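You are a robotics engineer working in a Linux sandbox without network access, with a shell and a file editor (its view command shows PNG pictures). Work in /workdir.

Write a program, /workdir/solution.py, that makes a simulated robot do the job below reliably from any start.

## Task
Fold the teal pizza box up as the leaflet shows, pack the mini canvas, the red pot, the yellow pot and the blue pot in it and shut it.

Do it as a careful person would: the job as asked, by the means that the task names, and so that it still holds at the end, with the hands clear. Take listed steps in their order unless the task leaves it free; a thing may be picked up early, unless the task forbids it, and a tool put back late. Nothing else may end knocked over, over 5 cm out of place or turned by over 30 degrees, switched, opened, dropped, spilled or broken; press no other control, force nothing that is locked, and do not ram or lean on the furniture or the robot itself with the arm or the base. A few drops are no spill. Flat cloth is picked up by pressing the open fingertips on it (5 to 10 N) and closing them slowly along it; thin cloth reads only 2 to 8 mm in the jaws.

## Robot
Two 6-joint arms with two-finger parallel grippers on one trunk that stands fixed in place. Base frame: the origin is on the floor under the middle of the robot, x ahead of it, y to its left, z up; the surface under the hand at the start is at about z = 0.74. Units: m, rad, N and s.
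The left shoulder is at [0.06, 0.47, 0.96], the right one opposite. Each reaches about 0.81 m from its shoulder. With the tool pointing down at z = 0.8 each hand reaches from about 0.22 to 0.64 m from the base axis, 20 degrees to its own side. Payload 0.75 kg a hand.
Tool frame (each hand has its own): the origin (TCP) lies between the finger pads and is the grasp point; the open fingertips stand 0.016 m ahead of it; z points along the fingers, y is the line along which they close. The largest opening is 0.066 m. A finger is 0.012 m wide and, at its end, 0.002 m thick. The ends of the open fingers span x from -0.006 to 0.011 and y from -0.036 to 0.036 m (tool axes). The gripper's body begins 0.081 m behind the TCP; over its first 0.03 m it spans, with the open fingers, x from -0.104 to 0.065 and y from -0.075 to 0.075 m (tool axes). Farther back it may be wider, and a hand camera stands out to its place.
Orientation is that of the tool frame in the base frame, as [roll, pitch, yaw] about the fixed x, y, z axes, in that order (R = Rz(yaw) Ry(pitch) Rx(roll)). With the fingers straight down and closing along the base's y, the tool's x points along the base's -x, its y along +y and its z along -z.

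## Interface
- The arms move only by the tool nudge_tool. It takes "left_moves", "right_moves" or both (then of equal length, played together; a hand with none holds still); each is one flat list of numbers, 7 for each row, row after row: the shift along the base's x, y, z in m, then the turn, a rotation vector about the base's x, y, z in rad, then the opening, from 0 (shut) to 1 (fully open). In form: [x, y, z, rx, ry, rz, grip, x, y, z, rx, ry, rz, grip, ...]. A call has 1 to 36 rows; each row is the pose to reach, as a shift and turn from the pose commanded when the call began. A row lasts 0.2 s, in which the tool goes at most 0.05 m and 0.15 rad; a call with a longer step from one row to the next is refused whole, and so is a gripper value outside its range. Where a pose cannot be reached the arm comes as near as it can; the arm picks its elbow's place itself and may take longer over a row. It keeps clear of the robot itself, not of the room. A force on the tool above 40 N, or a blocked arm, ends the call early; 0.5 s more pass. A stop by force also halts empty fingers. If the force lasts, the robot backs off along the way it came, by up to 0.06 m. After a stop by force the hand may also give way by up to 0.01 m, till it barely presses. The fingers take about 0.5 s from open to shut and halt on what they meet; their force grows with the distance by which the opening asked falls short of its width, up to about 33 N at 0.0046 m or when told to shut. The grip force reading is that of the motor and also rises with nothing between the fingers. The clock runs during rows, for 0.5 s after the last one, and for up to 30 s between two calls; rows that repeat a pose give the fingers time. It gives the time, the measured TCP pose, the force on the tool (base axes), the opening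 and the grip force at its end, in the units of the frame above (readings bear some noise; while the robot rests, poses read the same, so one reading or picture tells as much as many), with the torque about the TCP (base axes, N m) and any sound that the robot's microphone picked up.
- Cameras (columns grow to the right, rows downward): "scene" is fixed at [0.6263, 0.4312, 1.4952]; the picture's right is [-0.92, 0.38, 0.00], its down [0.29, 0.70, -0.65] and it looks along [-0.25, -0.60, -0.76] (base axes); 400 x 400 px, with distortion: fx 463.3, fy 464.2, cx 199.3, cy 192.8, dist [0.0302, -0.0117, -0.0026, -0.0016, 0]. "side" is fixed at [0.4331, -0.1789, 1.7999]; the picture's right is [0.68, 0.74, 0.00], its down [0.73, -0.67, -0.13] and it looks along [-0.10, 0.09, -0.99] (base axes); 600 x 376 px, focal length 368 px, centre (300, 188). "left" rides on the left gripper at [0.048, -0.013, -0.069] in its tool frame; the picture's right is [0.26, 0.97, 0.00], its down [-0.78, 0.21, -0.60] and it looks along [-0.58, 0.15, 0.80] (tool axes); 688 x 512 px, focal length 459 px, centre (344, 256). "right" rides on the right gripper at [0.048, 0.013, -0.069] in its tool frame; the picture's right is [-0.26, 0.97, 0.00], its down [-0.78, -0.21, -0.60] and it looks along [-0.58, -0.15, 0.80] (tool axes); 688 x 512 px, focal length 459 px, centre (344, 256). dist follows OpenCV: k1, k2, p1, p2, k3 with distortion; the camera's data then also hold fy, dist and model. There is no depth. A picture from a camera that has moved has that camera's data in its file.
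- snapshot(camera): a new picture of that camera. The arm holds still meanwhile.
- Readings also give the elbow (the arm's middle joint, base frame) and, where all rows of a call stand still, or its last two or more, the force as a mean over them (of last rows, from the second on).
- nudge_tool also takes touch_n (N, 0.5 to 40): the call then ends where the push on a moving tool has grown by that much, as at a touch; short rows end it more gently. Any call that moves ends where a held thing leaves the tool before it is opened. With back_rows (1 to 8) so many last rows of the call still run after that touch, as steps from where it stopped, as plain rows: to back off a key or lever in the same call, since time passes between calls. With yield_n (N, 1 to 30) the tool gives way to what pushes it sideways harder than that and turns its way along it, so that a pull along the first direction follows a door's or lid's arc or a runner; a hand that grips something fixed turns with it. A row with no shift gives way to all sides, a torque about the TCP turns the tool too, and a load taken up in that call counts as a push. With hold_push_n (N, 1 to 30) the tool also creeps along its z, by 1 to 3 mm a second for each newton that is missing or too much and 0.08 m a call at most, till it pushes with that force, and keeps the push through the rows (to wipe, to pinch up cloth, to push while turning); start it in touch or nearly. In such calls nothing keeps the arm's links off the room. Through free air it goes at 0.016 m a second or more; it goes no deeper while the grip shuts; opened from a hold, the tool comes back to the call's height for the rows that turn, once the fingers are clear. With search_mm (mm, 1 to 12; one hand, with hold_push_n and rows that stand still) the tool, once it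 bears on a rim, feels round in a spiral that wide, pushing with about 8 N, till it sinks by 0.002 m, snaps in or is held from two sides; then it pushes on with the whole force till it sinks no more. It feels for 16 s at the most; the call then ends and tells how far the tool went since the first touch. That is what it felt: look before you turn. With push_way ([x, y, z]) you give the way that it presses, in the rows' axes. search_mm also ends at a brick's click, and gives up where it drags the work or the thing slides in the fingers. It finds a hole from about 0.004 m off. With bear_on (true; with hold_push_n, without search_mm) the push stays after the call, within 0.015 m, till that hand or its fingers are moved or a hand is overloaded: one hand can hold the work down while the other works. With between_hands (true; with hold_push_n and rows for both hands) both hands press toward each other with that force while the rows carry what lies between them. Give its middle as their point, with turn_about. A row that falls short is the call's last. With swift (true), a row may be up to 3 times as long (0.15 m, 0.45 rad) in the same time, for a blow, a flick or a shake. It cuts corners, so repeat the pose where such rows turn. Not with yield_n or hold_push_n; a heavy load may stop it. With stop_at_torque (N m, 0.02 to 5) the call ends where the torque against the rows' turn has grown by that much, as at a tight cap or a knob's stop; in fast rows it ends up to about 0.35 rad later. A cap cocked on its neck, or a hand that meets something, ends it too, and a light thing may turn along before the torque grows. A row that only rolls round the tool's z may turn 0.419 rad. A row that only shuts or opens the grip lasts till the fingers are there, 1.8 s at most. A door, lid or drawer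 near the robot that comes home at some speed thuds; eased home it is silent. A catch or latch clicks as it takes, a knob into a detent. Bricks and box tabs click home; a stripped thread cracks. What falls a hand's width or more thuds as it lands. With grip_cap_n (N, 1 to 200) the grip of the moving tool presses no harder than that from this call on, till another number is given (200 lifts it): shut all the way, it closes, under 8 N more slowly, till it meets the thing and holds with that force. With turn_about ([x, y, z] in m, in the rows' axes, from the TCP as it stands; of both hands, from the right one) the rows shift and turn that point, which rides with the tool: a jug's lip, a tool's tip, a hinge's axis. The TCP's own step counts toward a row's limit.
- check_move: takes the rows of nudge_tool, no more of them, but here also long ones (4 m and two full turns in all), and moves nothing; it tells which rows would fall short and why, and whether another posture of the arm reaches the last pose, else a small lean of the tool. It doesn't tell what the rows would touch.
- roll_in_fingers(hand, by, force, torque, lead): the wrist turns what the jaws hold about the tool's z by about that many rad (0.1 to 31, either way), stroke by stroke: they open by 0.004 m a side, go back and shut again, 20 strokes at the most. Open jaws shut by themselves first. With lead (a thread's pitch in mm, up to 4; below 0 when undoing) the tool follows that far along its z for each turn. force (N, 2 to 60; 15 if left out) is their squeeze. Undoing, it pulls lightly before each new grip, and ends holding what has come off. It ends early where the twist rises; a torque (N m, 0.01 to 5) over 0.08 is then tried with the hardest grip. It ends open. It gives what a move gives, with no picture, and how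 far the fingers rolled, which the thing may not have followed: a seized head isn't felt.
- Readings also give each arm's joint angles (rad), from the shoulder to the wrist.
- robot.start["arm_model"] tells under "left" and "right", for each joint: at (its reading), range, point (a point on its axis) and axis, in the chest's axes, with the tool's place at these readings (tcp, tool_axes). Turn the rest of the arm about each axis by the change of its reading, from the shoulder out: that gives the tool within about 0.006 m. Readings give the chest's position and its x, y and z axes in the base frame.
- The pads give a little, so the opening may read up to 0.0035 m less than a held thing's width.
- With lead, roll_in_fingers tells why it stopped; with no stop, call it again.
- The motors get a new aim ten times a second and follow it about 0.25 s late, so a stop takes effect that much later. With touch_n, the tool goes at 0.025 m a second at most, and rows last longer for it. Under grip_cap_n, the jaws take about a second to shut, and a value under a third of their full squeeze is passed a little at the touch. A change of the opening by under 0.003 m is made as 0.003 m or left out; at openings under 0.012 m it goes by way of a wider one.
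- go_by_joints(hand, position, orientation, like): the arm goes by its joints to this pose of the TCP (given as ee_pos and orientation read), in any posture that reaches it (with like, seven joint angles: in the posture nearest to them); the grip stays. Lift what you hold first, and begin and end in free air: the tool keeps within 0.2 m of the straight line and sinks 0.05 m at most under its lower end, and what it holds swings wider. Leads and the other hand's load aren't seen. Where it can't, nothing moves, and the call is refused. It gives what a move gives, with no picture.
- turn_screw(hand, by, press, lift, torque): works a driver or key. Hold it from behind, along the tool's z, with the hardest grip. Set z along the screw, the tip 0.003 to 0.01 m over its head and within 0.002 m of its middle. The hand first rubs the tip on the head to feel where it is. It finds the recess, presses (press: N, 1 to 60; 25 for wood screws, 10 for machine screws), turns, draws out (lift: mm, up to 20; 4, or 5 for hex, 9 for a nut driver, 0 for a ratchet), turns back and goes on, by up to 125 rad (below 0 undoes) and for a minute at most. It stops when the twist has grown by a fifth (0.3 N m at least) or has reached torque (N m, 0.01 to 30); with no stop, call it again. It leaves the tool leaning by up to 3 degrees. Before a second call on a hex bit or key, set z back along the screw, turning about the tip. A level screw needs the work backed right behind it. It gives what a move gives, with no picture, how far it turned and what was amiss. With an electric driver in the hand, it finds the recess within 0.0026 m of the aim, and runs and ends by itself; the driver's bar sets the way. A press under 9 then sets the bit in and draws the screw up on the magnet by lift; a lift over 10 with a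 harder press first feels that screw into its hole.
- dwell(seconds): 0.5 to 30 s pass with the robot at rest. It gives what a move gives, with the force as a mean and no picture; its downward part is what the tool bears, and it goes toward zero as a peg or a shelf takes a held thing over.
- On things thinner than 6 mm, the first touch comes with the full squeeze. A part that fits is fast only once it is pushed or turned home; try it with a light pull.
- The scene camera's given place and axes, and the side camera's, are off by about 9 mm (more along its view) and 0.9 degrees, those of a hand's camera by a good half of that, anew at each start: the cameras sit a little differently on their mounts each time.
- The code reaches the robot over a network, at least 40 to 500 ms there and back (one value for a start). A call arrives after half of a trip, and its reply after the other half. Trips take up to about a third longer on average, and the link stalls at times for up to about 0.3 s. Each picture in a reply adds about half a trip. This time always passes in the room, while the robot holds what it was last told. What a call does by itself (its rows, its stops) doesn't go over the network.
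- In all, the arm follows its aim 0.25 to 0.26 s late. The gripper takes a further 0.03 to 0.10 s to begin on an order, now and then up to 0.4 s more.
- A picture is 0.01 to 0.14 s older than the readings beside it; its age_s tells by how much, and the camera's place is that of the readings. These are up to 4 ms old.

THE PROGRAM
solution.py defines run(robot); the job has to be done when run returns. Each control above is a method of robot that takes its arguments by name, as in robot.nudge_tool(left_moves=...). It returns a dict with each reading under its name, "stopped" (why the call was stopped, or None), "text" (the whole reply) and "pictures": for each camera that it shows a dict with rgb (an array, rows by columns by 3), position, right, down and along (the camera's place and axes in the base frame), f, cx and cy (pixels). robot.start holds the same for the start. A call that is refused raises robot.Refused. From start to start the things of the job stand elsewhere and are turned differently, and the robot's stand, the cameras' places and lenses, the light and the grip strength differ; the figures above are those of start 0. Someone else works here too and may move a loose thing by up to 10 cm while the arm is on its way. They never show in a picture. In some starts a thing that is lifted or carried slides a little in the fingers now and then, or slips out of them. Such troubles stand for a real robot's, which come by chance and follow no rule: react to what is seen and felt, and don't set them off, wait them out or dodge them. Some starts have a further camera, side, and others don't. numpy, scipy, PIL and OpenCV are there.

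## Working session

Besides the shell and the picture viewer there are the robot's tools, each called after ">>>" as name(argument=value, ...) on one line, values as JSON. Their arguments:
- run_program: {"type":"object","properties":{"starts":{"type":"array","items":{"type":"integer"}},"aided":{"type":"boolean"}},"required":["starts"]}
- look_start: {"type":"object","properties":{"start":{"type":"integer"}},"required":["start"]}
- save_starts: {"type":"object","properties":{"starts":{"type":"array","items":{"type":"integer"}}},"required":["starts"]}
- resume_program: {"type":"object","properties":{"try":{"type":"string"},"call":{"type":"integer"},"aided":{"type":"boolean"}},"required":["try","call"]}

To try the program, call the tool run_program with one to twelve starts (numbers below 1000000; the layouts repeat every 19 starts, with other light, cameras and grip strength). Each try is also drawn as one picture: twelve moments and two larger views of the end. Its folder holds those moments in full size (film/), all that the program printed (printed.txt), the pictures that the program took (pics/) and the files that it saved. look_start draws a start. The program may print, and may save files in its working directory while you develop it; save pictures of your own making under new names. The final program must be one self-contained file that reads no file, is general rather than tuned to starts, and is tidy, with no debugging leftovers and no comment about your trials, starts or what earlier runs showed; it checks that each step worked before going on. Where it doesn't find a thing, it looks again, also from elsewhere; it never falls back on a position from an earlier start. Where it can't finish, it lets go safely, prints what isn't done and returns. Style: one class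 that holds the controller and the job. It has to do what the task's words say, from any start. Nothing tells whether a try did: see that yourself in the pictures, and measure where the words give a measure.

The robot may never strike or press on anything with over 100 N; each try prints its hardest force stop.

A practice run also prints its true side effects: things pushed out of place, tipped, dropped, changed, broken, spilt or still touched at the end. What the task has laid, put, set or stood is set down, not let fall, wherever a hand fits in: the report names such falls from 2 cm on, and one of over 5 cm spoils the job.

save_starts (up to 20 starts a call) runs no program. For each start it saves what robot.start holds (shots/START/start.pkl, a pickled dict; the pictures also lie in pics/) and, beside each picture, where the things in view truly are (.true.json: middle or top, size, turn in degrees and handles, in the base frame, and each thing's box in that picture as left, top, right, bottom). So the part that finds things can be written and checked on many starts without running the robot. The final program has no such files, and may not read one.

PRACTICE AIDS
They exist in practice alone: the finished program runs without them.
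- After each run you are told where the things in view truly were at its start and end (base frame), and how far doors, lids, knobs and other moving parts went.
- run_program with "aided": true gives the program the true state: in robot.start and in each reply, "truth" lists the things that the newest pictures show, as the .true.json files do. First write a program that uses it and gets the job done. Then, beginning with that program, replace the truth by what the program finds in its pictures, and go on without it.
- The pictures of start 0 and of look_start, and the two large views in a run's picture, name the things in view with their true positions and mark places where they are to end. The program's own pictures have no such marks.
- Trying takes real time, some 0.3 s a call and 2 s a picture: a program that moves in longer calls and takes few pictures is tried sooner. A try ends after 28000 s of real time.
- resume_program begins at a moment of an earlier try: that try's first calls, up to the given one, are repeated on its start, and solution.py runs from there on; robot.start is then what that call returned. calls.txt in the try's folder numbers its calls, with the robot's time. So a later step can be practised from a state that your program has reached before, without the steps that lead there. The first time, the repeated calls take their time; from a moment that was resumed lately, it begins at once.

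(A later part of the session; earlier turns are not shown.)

```bash
cd /workdir; cat src/b_ctrl.py src/c_see.py
```

```text
class PizzaBoxJob:
    """The controller of the two arms, their eyes and the job."""

    def __init__(self, robot):
        self.robot = robot
        self.reading = robot.start
        self.sounds = ''
        self.mean = np.zeros(STATE_SIZE)
        self.cov = np.zeros((STATE_SIZE, STATE_SIZE))
        for camera, place in ERRORS.items():
            arm = [0.03] * 6 + [3] * 3 + [5] * 3 + [0.5] * 3
            self.assume(place, 0, arm if camera in SIDE else [9, 9, 16, 0.9, 0.9, 0.9])
        self.frame = np.eye(4)
        self.arms = {hand: SimpleNamespace(opening=OPEN, busy=False, unload=None, sighted=False, backdrop=-1.0)
                     for hand in SIDE}
        for hand in SIDE:
            self.lose_track(hand)
        self.places, self.first_places, self.sightings = {}, [], []

    # --------------------------------------------------------------------------- controller

    def call(self, control, **arguments):
        """Use one of the robot's controls and keep its readings and sounds."""
        try:
            reply = getattr(self.robot, control)(**arguments)
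        except self.robot.Refused as refusal:
            raise Setback(f'{control} was refused: {refusal}') from None
        if 'left_ee_pos' in reply:
            self.reading = reply
        self.sounds += ' '.join(re.findall(r'heard:.*', reply['text']))
        return reply

    def joints(self, hand):
        return np.delete(self.reading[f'{hand}_joint angles'], 2)

    def width(self, hand):
        return self.reading[f'{hand}_opening'] * 1000

    def squeeze(self, hand):
        return self.reading[f'{hand}_finger_force']

    def tcp(self, hand, joints, states):
        """Where the TCP truly is at these joint readings."""
        errors = states[..., ERRORS[hand]]
        return shift(errors[..., 6:9]) @ arm_frames(hand, joints + errors[..., :6])[-1]

    def tip(self, hand):
        """Where the tip frame is now."""
        return self.tcp(hand, self.joints(hand), self.mean) @ TIP

    def goal(self, hand):
        """Where the tip frame was last sent."""
        return self.tcp(hand, self.arms[hand].joints, self.mean) @ TIP

    def posture(self, hand, pose, margin=0.0):
        """The joint readings that bring the tip frame to a pose, or None."""
        errors = self.mean[ERRORS[hand]]
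        joints = arm_joints(hand, shift(-errors[6:9]) @ pose @ np.linalg.inv(TIP))
        if joints is None:
            return None
        joints = joints - errors[:6]
        inside = (joints > JOINT_LOW + margin).all() and (joints < JOINT_HIGH - margin).all()
        return joints if inside else None

    def reaches(self, hand, *poses):
        return all(self.posture(hand, pose, 0.04) is not None for pose in poses)

    def need_posture(self, hand, pose):
        joints = self.posture(hand, pose)
        if joints is None:
            raise Setback(f'the {hand} hand does not reach {pose[:3, 3].round()}')
        return joints

    def lose_track(self, hand):
        """Carry on from the readings: at the start and after a stop the command isn't known."""
        arm = self.arms[hand]
        arm.joints = self.joints(hand)
        arm.sent = arm_frames(hand, arm.joints + joint_lag(hand, arm.joints)[0])[-1]
        arm.sense, arm.bias, arm.wrench = np.zeros((3, 6))
        arm.adrift = True

    def anchor(self, hand):
        """In free air, set the command outright so that it is known again."""
        arm = self.arms[hand]
        tcp = arm_frames(hand, arm.joints + joint_lag(hand, arm.joints)[0])[-1]
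        self.call('go_by_joints', hand=hand, position=(tcp[:3, 3] / 1000).tolist(),
                  orientation=Rotation.from_matrix(tcp[:3, :3]).as_euler('xyz').tolist(),
                  like=np.insert(arm.joints, 2, 0).tolist())
        arm.sent, arm.adrift = tcp, False
        arm.sense, arm.bias = np.zeros((2, 6))

    def command(self, hand, joints, opening, wrench):
        """The row that takes the soft joints to these readings, against friction and load."""
        arm = self.arms[hand]
        travel = joints - arm.joints
        sense = np.clip(arm.sense + travel / 0.001, -1, 1)
        arm.bias = arm.bias * np.exp(-abs(travel) / 0.05) * (sense * arm.sense > 0)
        arm.joints, arm.sense, arm.opening, arm.wrench = joints, sense, opening, wrench
        lag, friction = joint_lag(hand, joints, wrench)
        return arm_frames(hand, joints + lag + friction * sense + arm.bias)[-1], opening

    def send(self, rows, loaded=False, **options):
        """Play rows of (TCP command, opening). Only a loaded hand minds a slip from its grip."""
        count = len(next(iter(rows.values())))
        done = restarts = 0
        while done < count:
            batch, ends = self.batch({hand: rows[hand][done:] for hand in rows})
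            moves = {}
            for hand, part in batch.items():
                steps = [(*difference(self.arms[hand].sent, pose), opening) for pose, opening in part]
                moves[f'{hand}_moves'] = np.ravel(
                    [(*offset / 1000, *np.radians(turn), np.clip(opening / OPEN, 0, 1))
                     for offset, turn, opening in steps]).tolist()
            stopped = self.call('nudge_tool', **moves, **options)['stopped']
            if not stopped:
                for hand, part in batch.items():
                    self.arms[hand].sent = part[-1][0]
                done += ends[-1]
            elif 'held thing' in stopped and not loaded and restarts < 8:
                for hand in rows:
                    now = self.joints(hand)
                    self.arms[hand].sent = arm_frames(hand, now + joint_lag(hand, now)[0])[-1]
                    self.arms[hand].adrift = True
                row = re.search(r'row (\d+)', stopped)
                done += max(ends[min(int(row.group(1)), len(ends)) - 1] - 1, 0) if row else 0
                restarts += 1
            else:
                for hand in rows:
                    self.lose_track(hand)
                raise Setback(stopped)

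    def batch(self, rows):
        """As many of the rows as go in one call, long steps split; and how many each completes."""
        batch, ends = {hand: [] for hand in rows}, []
        last = {hand: self.arms[hand].sent for hand in rows}
        for done, row in enumerate(zip(*rows.values())):
            steps = [difference(last[hand], pose) for hand, (pose, _) in zip(rows, row)]
            parts = int(max(max(length(offset) / 48, length(turn) / 8.4) for offset, turn in steps)) + 1
            for hand, (pose, opening) in zip(rows, row):
                batch[hand] += [(between(last[hand], pose, k / parts), opening) for k in range(1, parts + 1)]
                last[hand] = pose
            ends += [done] * (parts - 1) + [done + 1]
            if len(ends) >= 36:
                break
        return {hand: part[:36] for hand, part in batch.items()}, ends[:36]

    def move_both(self, ways, step=25, turn=6, wait=0, **options):
        """Take hands through their aims together, along straight lines, so far in each row."""
        tracks = {hand: [] for hand in ways}
        last = {hand: Aim(self.goal(hand), self.arms[hand].opening, self.arms[hand].wrench) for hand in ways}
        for aims in zip(*ways.values()):
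            aims = {hand: aim if aim.opening is not None else aim._replace(opening=last[hand].opening)
                    for hand, aim in zip(ways, aims)}
            count = 1
            for hand, aim in aims.items():
                offset, twist = difference(last[hand].pose, aim.pose)
                count = max(count, length(offset) / step, length(twist) / turn,
                            abs(aim.opening - last[hand].opening) / 23,
                            length(aim.wrench[:3] - last[hand].wrench[:3]) / 3)
            count = int(np.ceil(count - 1e-6))
            for hand, aim in aims.items():
                start = last[hand]
                for part in np.arange(1, count + 1) / count:
                    tracks[hand].append((self.need_posture(hand, between(start.pose, aim.pose, part)),
                                         start.opening + (aim.opening - start.opening) * part,
                                         start.wrench + (aim.wrench - start.wrench) * part))
            last = aims
        self.send({hand: [self.command(hand, *point) for point in track + track[-1:] * wait]
                   for hand, track in tracks.items()}, **options)

    def move(self, hand, *aims, **options):
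        self.move_both({hand: aims}, **options)

    def glide(self, hand, aim):
        """Go to an aim through free air, turning each joint evenly; over the box if it is in the way."""
        arm = self.arms[hand]
        if arm.adrift:
            self.anchor(hand)
        opening = arm.opening if aim.opening is None else aim.opening
        ends = self.goal(hand), aim.pose
        box, tracks = self.box_points(), []
        for height in (0, 130, 200, 270, 340):
            lifted = [self.posture(hand, shift((TABLE + height - pose[2, 3]) * Z) @ pose)
                      for pose in ends if pose[2, 3] < TABLE + height]
            stops = [arm.joints, *(joints for joints in lifted if joints is not None), self.need_posture(hand, aim.pose)]
            track = np.vstack([np.linspace(start, end, int(abs(end - start).max() / 0.1) + 2)[1:]
                               for start, end in zip(stops, stops[1:])])
            seen = carry(np.linalg.inv(self.tcp(hand, track, self.mean) @ TIP), box)
            tracks.append((within_hand(seen, OPEN, 18).sum(), track))
        track = min(tracks, key=lambda option: option[0])[1]
        self.send({hand: [self.command(hand, joints, opening, aim.wrench) for joints in track]})

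    def settle(self, *hands):
        """Make up what the joints still lack to their goal."""
        rows = {}
        for hand in hands:
            arm = self.arms[hand]
            if length(difference(self.tip(hand), self.goal(hand))[0]) > 1.2:
                lack = arm.joints - self.joints(hand)
                far, behind = abs(lack) > 0.0015, lack * arm.sense > 0.9 * abs(lack)
                arm.bias = np.where(far, np.where(behind, arm.bias + lack, 0), arm.bias)
                arm.sense = np.where(far, np.sign(lack), arm.sense)
                rows[hand] = [self.command(hand, arm.joints, arm.opening, arm.wrench)]
        if rows:
            self.send(rows)

    def rise(self, hand, height, opening=None, **options):
        """Ease off and go straight up, till the tips are at least so high over the table."""
        pose = self.goal(hand)
        self.move(hand, Aim(shift(4 * Z) @ pose, opening),
                  Aim(shift(max(TABLE + height - pose[2, 3], 4) * Z) @ pose), **options)

    def pause(self, seconds):
        self.call('dwell', seconds=seconds)

    def at(self, point, turn, opening=None, force=(0, 0, 0), torque=(0, 0, 0)):
        """An aim that is given in the working frame."""
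        axes = self.frame[:3, :3]
        return Aim(self.frame @ shift(point) @ turn, opening, np.r_[axes @ force, axes @ torque])

    def finger_at(self, point, turn, toward, opening, grip=None, **load):
        """An aim that puts the end of one finger, the one lying that way, on a point."""
        offset = np.sign(turn[:3, 1] @ toward) * turn[:3, 1] * opening / 2
        return self.at(point - offset, turn, opening if grip is None else grip, **load)

    def leaning(self, hand, points, look, limit=40):
        """The most upright turn of the tool with which the tips reach all these points, or None."""
        behind = bearing(SHOULDER[hand] - np.mean(points, 0))
        for lean in range(0, limit + 1, 5):
            turn = tool(look, lean, behind)
            if self.reaches(hand, *(shift(points) @ turn)):
                return turn
        return None


    # --------------------------------------------------------------------------- the filter

    def assume(self, place, value, spread):
        """Replace what is known of a part of the state."""
        index = np.atleast_1d(np.arange(STATE_SIZE)[place])
        self.cov[index, :] = self.cov[:, index] = 0
        self.mean[index] = value
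        self.cov[index, index] = np.square(spread)

    def disturb(self, distance, turn):
        """Allow for the box having slid on the table."""
        index = BOX.start + np.array([0, 1, 5])
        self.cov[index, index] += np.square([distance, distance, turn])

    def expect(self, angles, spread):
        for name, angle in angles.items():
            self.assume(CREASE[name], angle, spread)

    def angle(self, name):
        return self.mean[CREASE[name]]

    def doubt(self, name):
        return np.sqrt(self.cov[CREASE[name], CREASE[name]])

    def view(self, camera, reply=None):
        """A picture, with its teal parts and the parts that the hand's own fingers leave free."""
        picture = (reply or self.call('snapshot', camera=camera))['pictures'][camera]
        view = SimpleNamespace(camera=camera, picture=picture, teal=tealness(picture['rgb']))
        if camera in SIDE:
            view.joints, view.opening = self.joints(camera), self.width(camera)
        self.mask_robot(view)
        return view

    def mask_robot(self, view):
        """Mark the pixels that the robot's beam and the camera's own hand leave free."""
        view.free = np.zeros(view.teal.shape, np.float32)
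        view.free[2:-2, 2:-2] = 1
        for face in BEAM:
            cv2.fillPoly(view.free, [np.int32(np.clip(self.pixels(view, face), -9000, 9000))], 0)
        if view.camera in SIDE:
            errors = np.sqrt(np.diag(self.cov)[ERRORS[view.camera]][9:12])
            for side in (-1, 1):
                outline = finger_outline(view.opening, side)
                outline[[0, 4]] += (outline[[0, 4]] - outline[[1, 3]]) * 0.4
                pixels = np.int32(project(view.picture, carry(self.tip_in_camera(view, self.mean), outline)))
                cv2.fillConvexPoly(view.free, cv2.convexHull(pixels), 0)
                cv2.polylines(view.free, [pixels], False, 0, int(14 + 12 * errors.min()))

    def tip_in_camera(self, view, states):
        mount = CAMERA_MOUNT[view.camera] @ rigid(states[..., ERRORS[view.camera]][..., 9:])
        return np.linalg.inv(mount) @ TIP

    def camera_pose(self, view, states):
        errors = states[..., ERRORS[view.camera]]
        if view.camera in SIDE:
            return (self.tcp(view.camera, view.joints, states) @ rigid(states[..., JITTER])
                    @ CAMERA_MOUNT[view.camera] @ rigid(errors[..., 9:]))
        picture, given = view.picture, np.eye(4)
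        given[:3] = np.c_[picture['right'], picture['down'], picture['along'], picture['position'] * 1000]
        return given @ rigid(errors)

    def pixels(self, view, points):
        """Where points of the room show in a picture."""
        return project(view.picture, carry(np.linalg.inv(self.camera_pose(view, self.mean)), points))

    def panels_in_camera(self, view, states):
        return np.linalg.inv(self.camera_pose(view, states))[..., None, :, :] @ panel_poses(states)

    def evidence(self, view):
        """For each pixel, how much it speaks for card (1) or against it (-1)."""
        dark = view.picture['rgb'].max(-1) < 60
        against = np.where(view.teal < -0.06, 1.0, np.where(dark, 0.1, 0.4))
        return np.float32(np.where(view.teal > 0.1, 1.0, -against) * view.free)

    def silhouettes(self, view, states, shrink):
        """The box as the picture would show it in each of these states, drawn small."""
        poses = self.panels_in_camera(view, states)
        rings = [np.int32(np.clip(project(view.picture, carry(poses[:, k], ring)), -4000, 4000) * 16 / shrink - 6)
                 for k, ring in enumerate(RINGS)]
        for outlines in zip(*rings):
            drawing = np.zeros(np.array(view.teal.shape) // shrink, np.uint8)
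            for outline in outlines:
                cv2.fillPoly(drawing, [outline], 1, shift=4)
            yield drawing

    def visible_edges(self, view, state):
        """Pairs of points along the edges where card should show against something else."""
        poses = self.panels_in_camera(view, state)
        eye = np.linalg.inv(poses)[EDGES.panel, :3, 3]
        points = EDGES.points + np.sign(eye[:, 2:]) * HALF_CARD * Z
        sight = (eye - points) / length(eye - points)[:, None]
        probe = np.maximum(length(eye - points) * 2.5 / view.picture['f'], 1)[:, None] * EDGES.normals
        inside, outside = (first_face(poses, np.zeros(3), on_panels(poses, EDGES.panel, points + probe * k))
                           for k in (-1, 1))
        cut_shows = EDGES.cut & ((sight * EDGES.normals).sum(1) * 2 * HALF_CARD > length(probe))
        seen = on_panels(poses, EDGES.panel, points)
        keep = ((abs(inside - 1) < 0.01) & (abs(sight[:, 2]) > 0.25) & (seen[:, 2] > 40)
                & (np.isinf(outside) | cut_shows & (outside > 1.02))
                & (sample(view.free, project(view.picture, seen)) > 0.99))
        along = np.cross(Z, EDGES.normals) * np.sign(eye[:, 2:])
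        return EDGES.panel[keep], np.stack([points, points + along])[:, keep]

    def edge_offsets(self, view, pixels, normals, radius, card):
        """How far along each normal the nearest strong end of the teal lies, and how strong it is."""
        offsets = np.arange(-np.ceil(radius.max()) - 3, np.ceil(radius.max()) + 4)
        line = pixels[:, None] + normals[:, None] * offsets[:, None]
        teal = sample(view.teal, line)
        inner, outer = teal[:, :-4], teal[:, 4:]
        strength = np.clip((inner - outer) / 0.3, 0, None) * (inner > 0.08) * (outer < 0.08)
        if card:
            free = sample(view.free, line)
            strength *= free[:, :-4] * free[:, 4:] * np.clip(0.3 - outer / 0.06, 0.3, 1)
        drop = np.maximum(teal[:, 1:-3] - teal[:, 3:-1], 0)
        offsets = offsets[2:-2]
        score = np.minimum(strength, 1) * drop * np.exp(-np.square(offsets / radius[:, None]))
        best = np.clip((score * (abs(offsets) <= radius[:, None])).argmax(1), 1, len(offsets) - 2)
        rows, near = np.arange(len(pixels))[:, None], best[:, None] + (-1, 0, 1)
        weights = np.square(drop[rows, near]) + 1e-9
        found = (offsets[near] * weights).sum(1) / weights.sum(1)
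        return found, np.minimum(strength[rows[:, 0], best], 1) * (abs(found) <= radius)

    def root(self):
        """Matrix that turns independent unit errors into errors of the state."""
        values, vectors = np.linalg.eigh(self.cov)
        return (vectors * np.sqrt(np.abs(values)))[:, values > 1e-10]

    def fit_edges(self, view, edges_of, root, guess, card=True):
        """Fit edges of the model to a picture. Gives the state, its covariance and the match."""
        radius = None
        for _ in range(9):
            state = self.mean + root @ guess
            place, noise = edges_of(state)
            if len(noise) < 12:
                return None
            ends = project(view.picture, place(state))
            normals = (ends[1] - ends[0])[:, ::-1] * (-1, 1)
            normals /= length(normals)[:, None] + 1e-9
            moved = project(view.picture, place(state + 0.01 * root.T))[:, 0]
            slopes = ((moved - ends[0]) * normals).sum(-1).T / 0.01
            radius = (min(2.5 * np.percentile(length(slopes), 90), 20 if card else 70)
                      if radius is None else radius * 0.7)
            reach = np.clip(3 * length(slopes), 4, max(radius, 4))
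            found, strength = self.edge_offsets(view, ends[0], normals, reach, card)
            target = found + slopes @ guess
            for scale in (1, 0.5, 0.3):
                miss = target - slopes @ guess
                weights = strength / (1 + np.square(miss / (reach * scale))) ** 2 / np.square(noise)
                information = np.eye(len(guess)) + slopes.T @ (slopes * weights[:, None])
                guess = np.linalg.solve(information, slopes.T @ (weights * target))
        matched = (strength > 0.15) & (abs(target - slopes @ guess) < 2.5)
        return SimpleNamespace(mean=self.mean + root @ guess, cov=root @ np.linalg.solve(information, root.T),
                               matched=matched.sum(), share=matched.mean(), surprise=length(guess))

    def fit_outline(self, view, root):
        """Search the likely states for one whose silhouette covers the teal of the picture."""
        def dots(states):
            seen = on_panels(self.panels_in_camera(view, states), DOTS.panel, DOTS.points)
            return project(view.picture, seen)

        pixels = dots(self.mean)
        shown = sample(view.free, pixels) > 0
        slopes = (dots(self.mean + 0.01 * root.T) - pixels)[:, shown].reshape(root.shape[1], -1) / 0.01
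        ways, sizes, _ = np.linalg.svd(slopes / np.sqrt(shown.sum() + 1), full_matrices=False)
        ways = ways[:, sizes > 1.5]
        if not ways.size:
            return np.zeros(root.shape[1])
        shrink = 4 if view.camera in SIDE else 2
        evidence = cv2.resize(self.evidence(view), np.flip(view.teal.shape) // shrink, interpolation=cv2.INTER_AREA)
        random = np.random.default_rng(0)
        centre, spread = np.zeros(ways.shape[1]), np.eye(ways.shape[1]) * 1.5
        for _ in range(9):
            trials = np.vstack([centre, random.multivariate_normal(centre, spread, 160)])
            drawings = self.silhouettes(view, self.mean + trials @ (root @ ways).T, shrink)
            scores = np.array([np.vdot(evidence, drawing) for drawing in drawings]) - 6 * length(trials) ** 2
            best = trials[np.argsort(-scores)[:20]]
            spread = 0.15 * spread + 0.85 * (best - centre).T @ (best - centre) / len(best)
            centre = best.mean(0)
        return ways @ centre

    def absorb(self, view):
        """Update the state from the box's edges in a picture. Gives how many points fitted."""
        def edges_of(state):
            panels, ends = self.visible_edges(view, state)

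            def place(states):
                return on_panels(self.panels_in_camera(view, states)[..., None, :, :, :], panels, ends)
            return place, np.hypot(1.5 * view.picture['f'] / length(place(state)[0]), 1.5)

        self.assume(JITTER, 0, [0.7] * 3 + [0.2] * 3)
        root = self.root()
        fits = [self.fit_edges(view, edges_of, root, guess)
                for guess in (np.zeros(root.shape[1]), self.fit_outline(view, root))]
        fit = max(filter(None, fits), key=lambda fit: fit.matched - fit.surprise ** 2 / 2, default=None)
        fitted = fit is not None and fit.matched >= 20 and fit.share > 0.5
        if fitted:
            self.mean, self.cov = fit.mean, fit.cov
        self.assume(JITTER, 0, 0)
        return fit.matched if fitted else 0

    def absorb_fingers(self, view):
        """Learn how the camera sits from the open fingers, once card has shown all round them."""
        arm = self.arms[view.camera]
        if arm.sighted or view.opening < OPEN - 1:
            return
        arm.backdrop = np.maximum(arm.backdrop, view.teal)
        ends = []
        for side in (-1, 1):
            corners = finger_outline(view.opening, side)
            for start, end, reach in ((1, 0, 0.5), (2, 3, 1), (3, 4, 0.5)):
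                way = corners[end] - corners[start]
                points = corners[start] + np.linspace(0.1, 0.9, 10)[:, None] * way * reach
                ends.append([points, points + way / length(way) * side * (start - end)])
        ends = np.concatenate(ends, 1)

        def place(states):
            return carry(self.tip_in_camera(view, states)[..., None, :, :], ends)

        root = self.root()
        fit = self.fit_edges(SimpleNamespace(picture=view.picture, teal=arm.backdrop),
                             lambda state: (place, np.full(ends.shape[1], 3.0)), root,
                             np.zeros(root.shape[1]), card=False)
        if fit.share > 0.8:
            self.mean, self.cov, arm.sighted = fit.mean, fit.cov, True
            self.mask_robot(view)

    def search_box(self, views, centre, spans):
        """The likeliest places and turns of the box, folded as it is believed to be."""
        state = self.mean.copy()
        state[BOX] = 0
        dots = on_panels(panel_poses(state), DOTS.panel, DOTS.points)[::2]
        maps = [cv2.GaussianBlur(self.evidence(view), (0, 0), 3) for view in views]

        def ranked(middle, reach, steps):
            axes = (mid + np.arange(-span, span + 1, step) for mid, span, step in zip(middle, reach, steps))
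            grid = np.stack(np.meshgrid(*axes), -1).reshape(-1, 3)
            scores = []
            for part in np.array_split(grid, len(grid) // 500 + 1):
                points = carry(laid(part), dots)
                scores += list(sum(sample(evidence, self.pixels(view, points)).mean(1)
                                   for view, evidence in zip(views, maps)))
            return grid[np.argsort(scores)[::-1]]

        places, rest = [], ranked(centre, spans, (20, 20, 8))
        while len(rest) and len(places) < 4:
            places.append(ranked(rest[0], (20, 20, 8), (5, 5, 2))[0])
            rest = rest[abs(wrap(rest[:, 2] - rest[0, 2])) > 28]
        return places

    def suppose_box(self, place):
        self.assume(BOX, (place[0], place[1], TABLE, 0, 0, place[2]), (25, 25, 0.3, 0.05, 0.05, 6))

    def choose_place(self, places, views):
        """Adopt the place of the box under which most edges fit. Tells whether enough do."""
        before, outcomes = (self.mean, self.cov), []
        for place in places:
            self.mean, self.cov = before[0].copy(), before[1].copy()
            self.suppose_box(place)
            outcomes.append((sum(self.absorb(view) for view in views), self.mean, self.cov))
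        matched, *after = max(outcomes, key=lambda outcome: outcome[0])
        self.mean, self.cov = after if matched > 60 * len(views) else before
        return matched > 60 * len(views)

    def spot(self, view, name, near=None):
        """How well a thing shows in a picture (from 1 up it does), and the pose of its top."""
        thing = THINGS[name]
        low, size = ((190, -280), (540, 780)) if near is None else (near[:2] - 130, (260, 260))
        x, y = np.mgrid[:size[0], :size[1]] + np.reshape(low, (2, 1, 1))
        points = np.stack([x, y, np.full(x.shape, TABLE + thing.height)], -1)
        pixels = self.pixels(view, points)
        top = sample(np.float32(view.picture['rgb']), pixels)
        sharp = length(points - self.camera_pose(view, self.mean)[:3, 3]) < 1.2 * view.picture['f']
        usable = cv2.erode(np.uint8(sample(view.free, pixels) * sharp > 0.9), np.ones((29, 29), np.uint8),
                           borderValue=0)
        score, cell, turn = spot_pot(top, usable, thing.colour) if thing.colour else spot_canvas(top, usable)
        return score, shift(points[tuple(cell)]) @ spin(Z, turn)
```

```bash
cd /workdir; cat src/d_look.py src/e_things.py
```

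```text
    # --------------------------------------------------------------------------- looking

    def park(self, hand):
        """Take a hand up and aside, where it is out of the other's way."""
        box, place = self.box_points(), REST[hand].copy()
        place[2] = box[length((box - place)[:, :2]) < 170, 2].max(initial=place[2] - 70) + 70
        if length(self.goal(hand)[:3, 3] - place) > 20:
            self.rise(hand, 90)
            self.glide(hand, Aim(shift(place) @ tool(20 * SIDE[hand])))

    def make_room(self, hand, point):
        """Park the other hand if it is idle and near a point that this hand is to go to."""
        other = OTHER[hand]
        if not self.arms[other].busy and length(self.goal(other)[:2, 3] - point[:2]) < 300:
            self.park(other)

    def peer(self, hand, target, look, height, lean=0, roll=0):
        """Take a picture of a point over the open fingers, from as near this pose as is safe."""
        target = np.asarray(target, float)
        point = target + height * (Z - heading(look) * np.tan(np.radians(SIGHT + lean)))
        for _ in range(30):
            pose = shift(point) @ spin(heading(look), roll) @ tool(look, lean, look + 180)
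            if inside(AIRSPACE, point) and self.reaches(hand, pose):
                break
            point = point + 0.05 * (REST[hand] - point) * (1, 1, 0)
            sight = target - point
            if length(sight[:2]) > 30:
                look = bearing(sight)
            lean = np.clip(np.degrees(np.arctan2(length(sight[:2]), height)) - SIGHT, -20, 30)
        self.make_room(hand, point)
        self.glide(hand, Aim(pose, OPEN))
        self.move(hand, Aim(pose))
        return self.view(hand)

    def in_room(self, x, y, z=0):
        """A point of the box frame."""
        return carry(box_pose(self.mean), (x, y, z))

    def box_place(self):
        return self.mean[BOX][[0, 1, 5]]

    def box_points(self):
        return on_panels(panel_poses(self.mean), DOTS.panel, DOTS.points)

    def blank_middle(self):
        """Middle of the part of the blank that doesn't lie under the robot's beam."""
        points = self.box_points()
        return points[points[:, 0] > min(230, points[:, 0].max() - 50)].mean(0)

    def find_blank(self):
        """Find the blank in the fixed camera's picture and make sure of it from close by."""
        for hand in SIDE:
            self.park(hand)
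        views = [self.view(camera, self.robot.start) for camera in SIDE] + [self.view('scene')]
        for hand, looks in (('right', (40, -20)), ('left', (-50, -10)), ('right', (-70, 100))):
            places = self.search_box(views, (400, -100, 0), (200, 240, 176))
            self.suppose_box(places[0])
            near = [self.peer(hand, self.blank_middle(), look, 190) for look in looks]
            for view in near:
                self.absorb_fingers(view)
            views += near
            if self.choose_place(self.search_box(views, (400, -100, 0), (200, 240, 176)), near):
                return
        raise Setback('the blank is not to be seen')

    def track_box(self, *views):
        """Update the state from these pictures; search round about if the box has moved far."""
        if all([self.absorb(view) for view in views]):
            return
        for hand in SIDE:
            if not self.arms[hand].busy:
                self.park(hand)
        views = [self.view('scene')]
        for hand, look in (('right', 30), ('left', -50)):
            if not self.arms[hand].busy:
                views.append(self.peer(hand, self.in_room(0, 0), look, 220))
        if not self.choose_place(self.search_box(views, self.box_place(), (120, 120, 48)), views):
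            raise Setback('the box is not to be seen')

    def calibrate(self, hand):
        """Look at the flat blank in many postures, to learn the errors of an arm and its camera."""
        side = SIDE[hand]
        for x, y, look, height, lean, roll in (
                (0, 0, 50, 190, 0, 0), (0, 0, 60, 100, 0, 0), (60, 0, 0, 130, -15, 15),
                (-60, 0, 90, 130, 15, -15), (0, 0, 130, 150, 0, 0), (0, 50, -30, 150, 0, 0),
                (0, 0, -90, 120, -10, 0), (0, 0, 50, 60, 25, 0)):
            target = self.in_room(x, (y + 30) * side + 20)
            view = self.peer(hand, target, look * side, height, lean, roll)
            self.absorb_fingers(view)
            self.absorb(view)

    def survey(self, name):
        """Search the table for a thing, making sure of the likeliest find from close by."""
        for hand in SIDE:
            self.park(hand)
        views = [self.view('scene')]
        for hand, x, y, look in (('left', 520, 130, -20), ('left', 500, 290, 0), ('left', 330, 270, -60),
                                 ('right', 540, -70, 10), ('left', 400, 80, -70), ('left', 380, 370, 30),
                                 ('left', 640, 170, 0), ('left', 270, 330, -130), ('right', 350, -200, -30)):
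            views.append(self.peer(hand, (x, y, TABLE), look, 210))
            self.sightings += [(*self.spot(view, other), other) for view in views for other in THINGS]
            views.clear()
            if self.follow_sightings(name, 1.1):
                return
        if not self.follow_sightings(name, 0.8):
            raise Setback(f'the {name} is not to be seen')

    def follow_sightings(self, name, least):
        """Check the places where a thing seemed to show. Tells whether it was at one."""
        for score, pose, seen in sorted(self.sightings, key=lambda sighting: -sighting[0]):
            if seen == name and score > least and self.confirm(name, pose[:3, 3]):
                return True
            self.sightings = [other for other in self.sightings if other[2] != name or other[0] <= least
                              or length(other[1][:3, 3] - pose[:3, 3]) > 20 or seen != name]
        return False

    def confirm(self, name, point, hand=None):
        """Look for a thing from close by and note its pose. Tells whether it is near that point."""
        for turn in (0, -50, -100):
            eye = hand or min(SIDE, key=lambda side: length(SHOULDER[side] - point))
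            look = np.clip(bearing(point - SHOULDER[eye]), -90, 20) + turn
            score, pose = self.spot(self.peer(eye, point, look, 100), name, point)
            if score > 1 and length(pose[:3, 3] - point) < 25:
                self.places[name] = pose
                return True
            if score > 1:
                point = pose[:3, 3]
            elif turn:
                break
        return False

    def locate(self, name, hand=None):
        """Find out where a thing lies now."""
        last = self.places.pop(name, None)
        if last is not None and self.confirm(name, last[:3, 3], hand):
            return
        if last is not None:
            self.sightings.clear()
        if not self.follow_sightings(name, 1.1):
            self.survey(name)

    # --------------------------------------------------------------------------- the things

    def obstacles(self, name):
        """Points of the box and of the other things."""
        return np.vstack([self.box_points()] + [carry(pose, THINGS[other].points)
                                                for other, pose in self.places.items() if other != name])

    def grasp(self, hand, name, lean, pose=None):
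        """A pose of the tips that takes a thing with this lean and touches nothing else, or None."""
        thing, pose = THINGS[name], self.places[name] if pose is None else pose
        middle = pose[:3, 3] - (thing.height - 10) * Z
        outward = bearing(middle - SHOULDER[hand])
        if thing.colour:
            looks = outward + np.array([0, -30, 30, -60, 60, -90, 90])
        else:
            looks = [outward + wrap(2 * (bearing(pose[:3, 1]) - outward)) / 2]
        others = self.obstacles(name)
        for look in looks:
            tips = shift(middle) @ tool(look, lean, look + 180) @ shift(5 * Z)
            fingers = carry(tips, np.outer((-1, 1), Y) * (thing.width / 2 + 11))
            if self.reaches(hand, tips, tips @ shift(-30 * Z)) and gap(fingers, others) > 10:
                return tips
        return None

    def delivery(self, name, grasp, point, look):
        """The turn about the upright and the shift that set a held thing on a point of a surface."""
        foot = self.places[name][:3, 3] * (1, 1, 0) + TABLE * Z
        return shift(point) @ spin(Z, look - bearing(-grasp[:3, 0])) @ shift(-foot)

    def transfer(self, hand, name, grasp, motion, height):
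        """Take a thing, carry it so high over the table, set it down and let it go."""
        thing, end = THINGS[name], motion @ grasp
        self.make_room(hand, end[:3, 3])
        self.glide(hand, Aim(grasp @ shift(-60 * Z), min(thing.width + 18, OPEN)))
        self.move(hand, Aim(grasp @ shift(-24 * Z)))
        self.settle(hand)
        self.move(hand, Aim(grasp), step=8)
        self.move(hand, Aim(grasp, 0), wait=3, grip_cap_n=16)
        if abs(self.width(hand) - thing.width) > 5:
            raise Setback(f'the {name} is not in the jaws')
        self.arms[hand].unload = Aim(grasp)
        self.move(hand, Aim(shift(height * Z) @ grasp), Aim(shift(height * Z) @ end), loaded=True)
        self.arms[hand].unload = Aim(end)
        self.settle(hand)
        self.move(hand, Aim(shift(8 * Z) @ end), Aim(shift(-Z) @ end, wrench=-2 * np.eye(6)[2]),
                  step=10, loaded=True)
        if abs(self.width(hand) - thing.width) > 5:
            raise Setback(f'the {name} has slipped out')
        self.places[name], self.arms[hand].unload = motion @ self.places[name], None
        self.move(hand, Aim(end, thing.width + 8), wait=1)
        self.move(hand, Aim(end @ shift(-30 * Z)), Aim(shift(70 * Z) @ end @ shift(-30 * Z)))

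    def bare(self, point):
        """Whether a point is on the table and clear of the leaflet, going by where things stood."""
        beyond = any(bearing(first) >= bearing(point) and length(first[:2]) <= length(point[:2])
                     for first in self.first_places)
        return ((beyond or inside(SURELY_TABLE, point)) and point[0] + point[1] < 850
                and bearing(point) > min(map(bearing, self.first_places)) - 2)

    def plan_aside(self, name, keep_out, reach):
        """The easiest way to move a thing out of an area, to within a reach of the left shoulder."""
        thing, start = THINGS[name], self.places[name][:3, 3]
        size, others = length(thing.points).max(), self.obstacles(name)
        spots = [np.array([x, y, TABLE]) for x in range(300, 670, 15) for y in range(-200, 400, 15)]
        spots = [spot for spot in spots if gap(spot, keep_out) > size + 28
                 and gap(spot, others) > size + 24 and gap(spot, SHOULDER['left'][None]) < reach and self.bare(spot)]
        spots.sort(key=lambda spot: length(spot - start) + 4 * max(length(spot - SHOULDER['left']) - 670, 0))
        options = []
        for hand in SIDE:
            for lean in range(0, 41, 5):
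                grasp = self.grasp(hand, name, lean)
                for rank, spot in enumerate(spots if grasp is not None else []):
                    motion = self.delivery(name, grasp, spot, bearing(spot - SHOULDER[hand]))
                    if self.reaches(hand, motion @ grasp, shift(32 * Z) @ motion @ grasp):
                        options.append((rank + lean / 3, hand, grasp, motion))
                        break
        return min(options, key=lambda option: option[0], default=(None,) * 4)[1:]

    def draw_nearer(self, name):
        """Slide a thing under a fingertip to where a hand can take it upright."""
        thing, pose = THINGS[name], self.places[name]
        others, options = self.obstacles(name), []
        for hand in SIDE:
            turn = self.leaning(hand, pose[None, :3, 3], bearing(pose[:3, 3] - SHOULDER[hand]))
            for way in bearing(SHOULDER[hand] - pose[:3, 3]) + np.arange(-45, 46, 15):
                for distance in range(30, 170, 10) if turn is not None else ():
                    slide = distance * heading(way)
                    if self.grasp(hand, name, 15, shift(slide) @ pose) is not None:
                        swept = carry(shift(np.linspace(0.2 * slide, slide, 8)) @ pose, thing.points)
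                        room = min(gap(swept.reshape(-1, 3), others), 25)
                        options.append((distance - 8 * room, hand, turn, slide * 1.15))
                        break
        if not options:
            raise Setback(f'no hand can take the {name}')
        _, hand, turn, slide = min(options, key=lambda option: option[0])
        self.drag({hand: (np.linspace(pose[:3, 3], pose[:3, 3] + slide, 2), turn)}, 6)
        self.places[name] = shift(slide / 1.15) @ pose

    def set_aside(self, name, keep_out, reach):
        for _ in range(3):
            self.locate(name, self.plan_aside(name, keep_out, reach)[0])
            hand, grasp, motion = self.plan_aside(name, keep_out, reach)
            if hand:
                return self.transfer(hand, name, grasp, motion, 32)
            self.draw_nearer(name)
        raise Setback(f'there is no way to move the {name} aside')

    def find_things(self):
        for name in THINGS:
            if name not in self.places:
                self.locate(name)
        self.first_places = [pose[:3, 3] for pose in self.places.values()]

    def clear_workplace(self):
        """Move aside what lies where the box is to be slid and folded."""
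        route = [self.toward(FOR_SIDES, part) for part in np.linspace(0, 1, 14)] + [FOR_FRONT]
        keep_out = carry(laid(route), EDGES.points[EDGES.cut][::3]).reshape(-1, 3)
        keep_out = np.vstack([keep_out, carry(laid(route[::2]), DOTS.points[::2]).reshape(-1, 3)])
        for name, thing in THINGS.items():
            if name not in self.places:
                self.locate(name)
            if gap(carry(self.places[name], thing.points), keep_out) < 18:
                self.set_aside(name, keep_out, 900)

    # --------------------------------------------------------------------------- sliding the blank

    def drag(self, strokes, push):
        """Press shut fingertips on something and draw it along their paths."""
        def aim(hand, point, force=np.zeros(3)):
            return Aim(shift(point) @ strokes[hand][1], 0, np.r_[force, 0, 0, 0])

        for hand, (path, _) in strokes.items():
            if len(strokes) == 1:
                self.make_room(hand, path.mean(0))
            self.rise(hand, 70)
        for hand in sorted(strokes, key=lambda hand: length(self.goal(hand)[:3, 3] - REST[hand]), reverse=True):
            self.glide(hand, aim(hand, strokes[hand][0][0] + 50 * Z))
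        self.move_both({hand: [aim(hand, path[0] + 8 * Z), aim(hand, path[0] + Z, -push * Z)]
                        for hand, (path, _) in strokes.items()}, step=12, grip_cap_n=10)
        self.move_both({hand: [aim(hand, end + Z, push * (0.5 * (end - start) / length(end - start) - Z))
                               for start, end in zip(path, path[1:])]
                        for hand, (path, _) in strokes.items()}, step=10)
        self.move_both({hand: [aim(hand, path[-1] + Z, -push * Z), aim(hand, path[-1] + 5 * Z),
                               aim(hand, path[-1] + 70 * Z)] for hand, (path, _) in strokes.items()})

    def toward(self, place, part):
        """The place of the blank so far on its way to another, the lid swinging past the robot."""
        now = self.box_place()
        return now + part * np.r_[place[:2] - now[:2], wrap(place[2] - now[2] - 90) + 90]

    def plan_stroke(self, place):
        """Paths for fingertips that bring the blank nearer to a place, and where it will then be."""
        turn = abs(self.toward(place, 1)[2] - self.box_place()[2])
        handles = HANDLES if self.angle('left side') + self.angle('right side') < 10 else HANDLES[abs(HANDLES[:, 0]) < 50]
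        for part in np.array([1, 0.6, 0.3]) * min(1, 45 / (turn + 1e-6)):
            route = [self.toward(place, part * k) for k in np.linspace(0, 1.08, 5)]
            paths = np.swapaxes(carry(laid(route), handles + 2 * HALF_CARD * Z), 0, 1)
            paths = [path for path in paths if all(inside(PRESSABLE, point) for point in path)]
            strokes = {hand: [(path, self.leaning(hand, path, 20 * SIDE[hand])) for path in paths] for hand in SIDE}
            pairs = [{'left': left, 'right': right} for left in strokes['left'] for right in strokes['right']
                     if left[1] is not None and right[1] is not None
                     and (left[0] - right[0])[:, 1].min() > 130 and length(left[0][0] - right[0][0]) > 250]
            if pairs:
                return max(pairs, key=lambda pair: length(pair['left'][0][0] - pair['right'][0][0])
                           - 400 * sum(1 + turn[2, 2] for _, turn in pair.values())), self.toward(place, part)
        middle = self.blank_middle() + HALF_CARD * Z
        hand = min(SIDE, key=lambda hand: length(SHOULDER[hand] - middle))
        slide = (place - self.box_place()) * (1, 1, 0) + (0.1, 0, 0)
        path = middle + np.outer((0, 1), slide * min(1, 80 / length(slide)))
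        turn = self.leaning(hand, path, 20 * SIDE[hand])
        if turn is None:
            raise Setback('no hand reaches the blank')
        return {hand: (path, turn)}, self.box_place() + path[1] - path[0]

    def slide_blank(self, place, distance, turn):
        """Slide and turn the blank till it lies within this distance and turn of a place."""
        for stroke in range(12):
            lack = self.toward(place, 1) - self.box_place()
            ease = 1 + max(stroke - 3, 0) / 6
            if length(lack[:2]) < distance * ease and abs(lack[2]) < turn * ease:
                return
            strokes, reached = self.plan_stroke(np.array(place))
            self.drag(strokes, 8)
            self.disturb(12, 3 + abs(reached[2] - self.box_place()[2]) / 6)
            self.mean[BOX.start + np.array([0, 1, 5])] = reached
            self.park('left')
            self.track_box(self.peer('right', self.blank_middle(), 30, 190))
        raise Setback('the blank does not slide into place')
```

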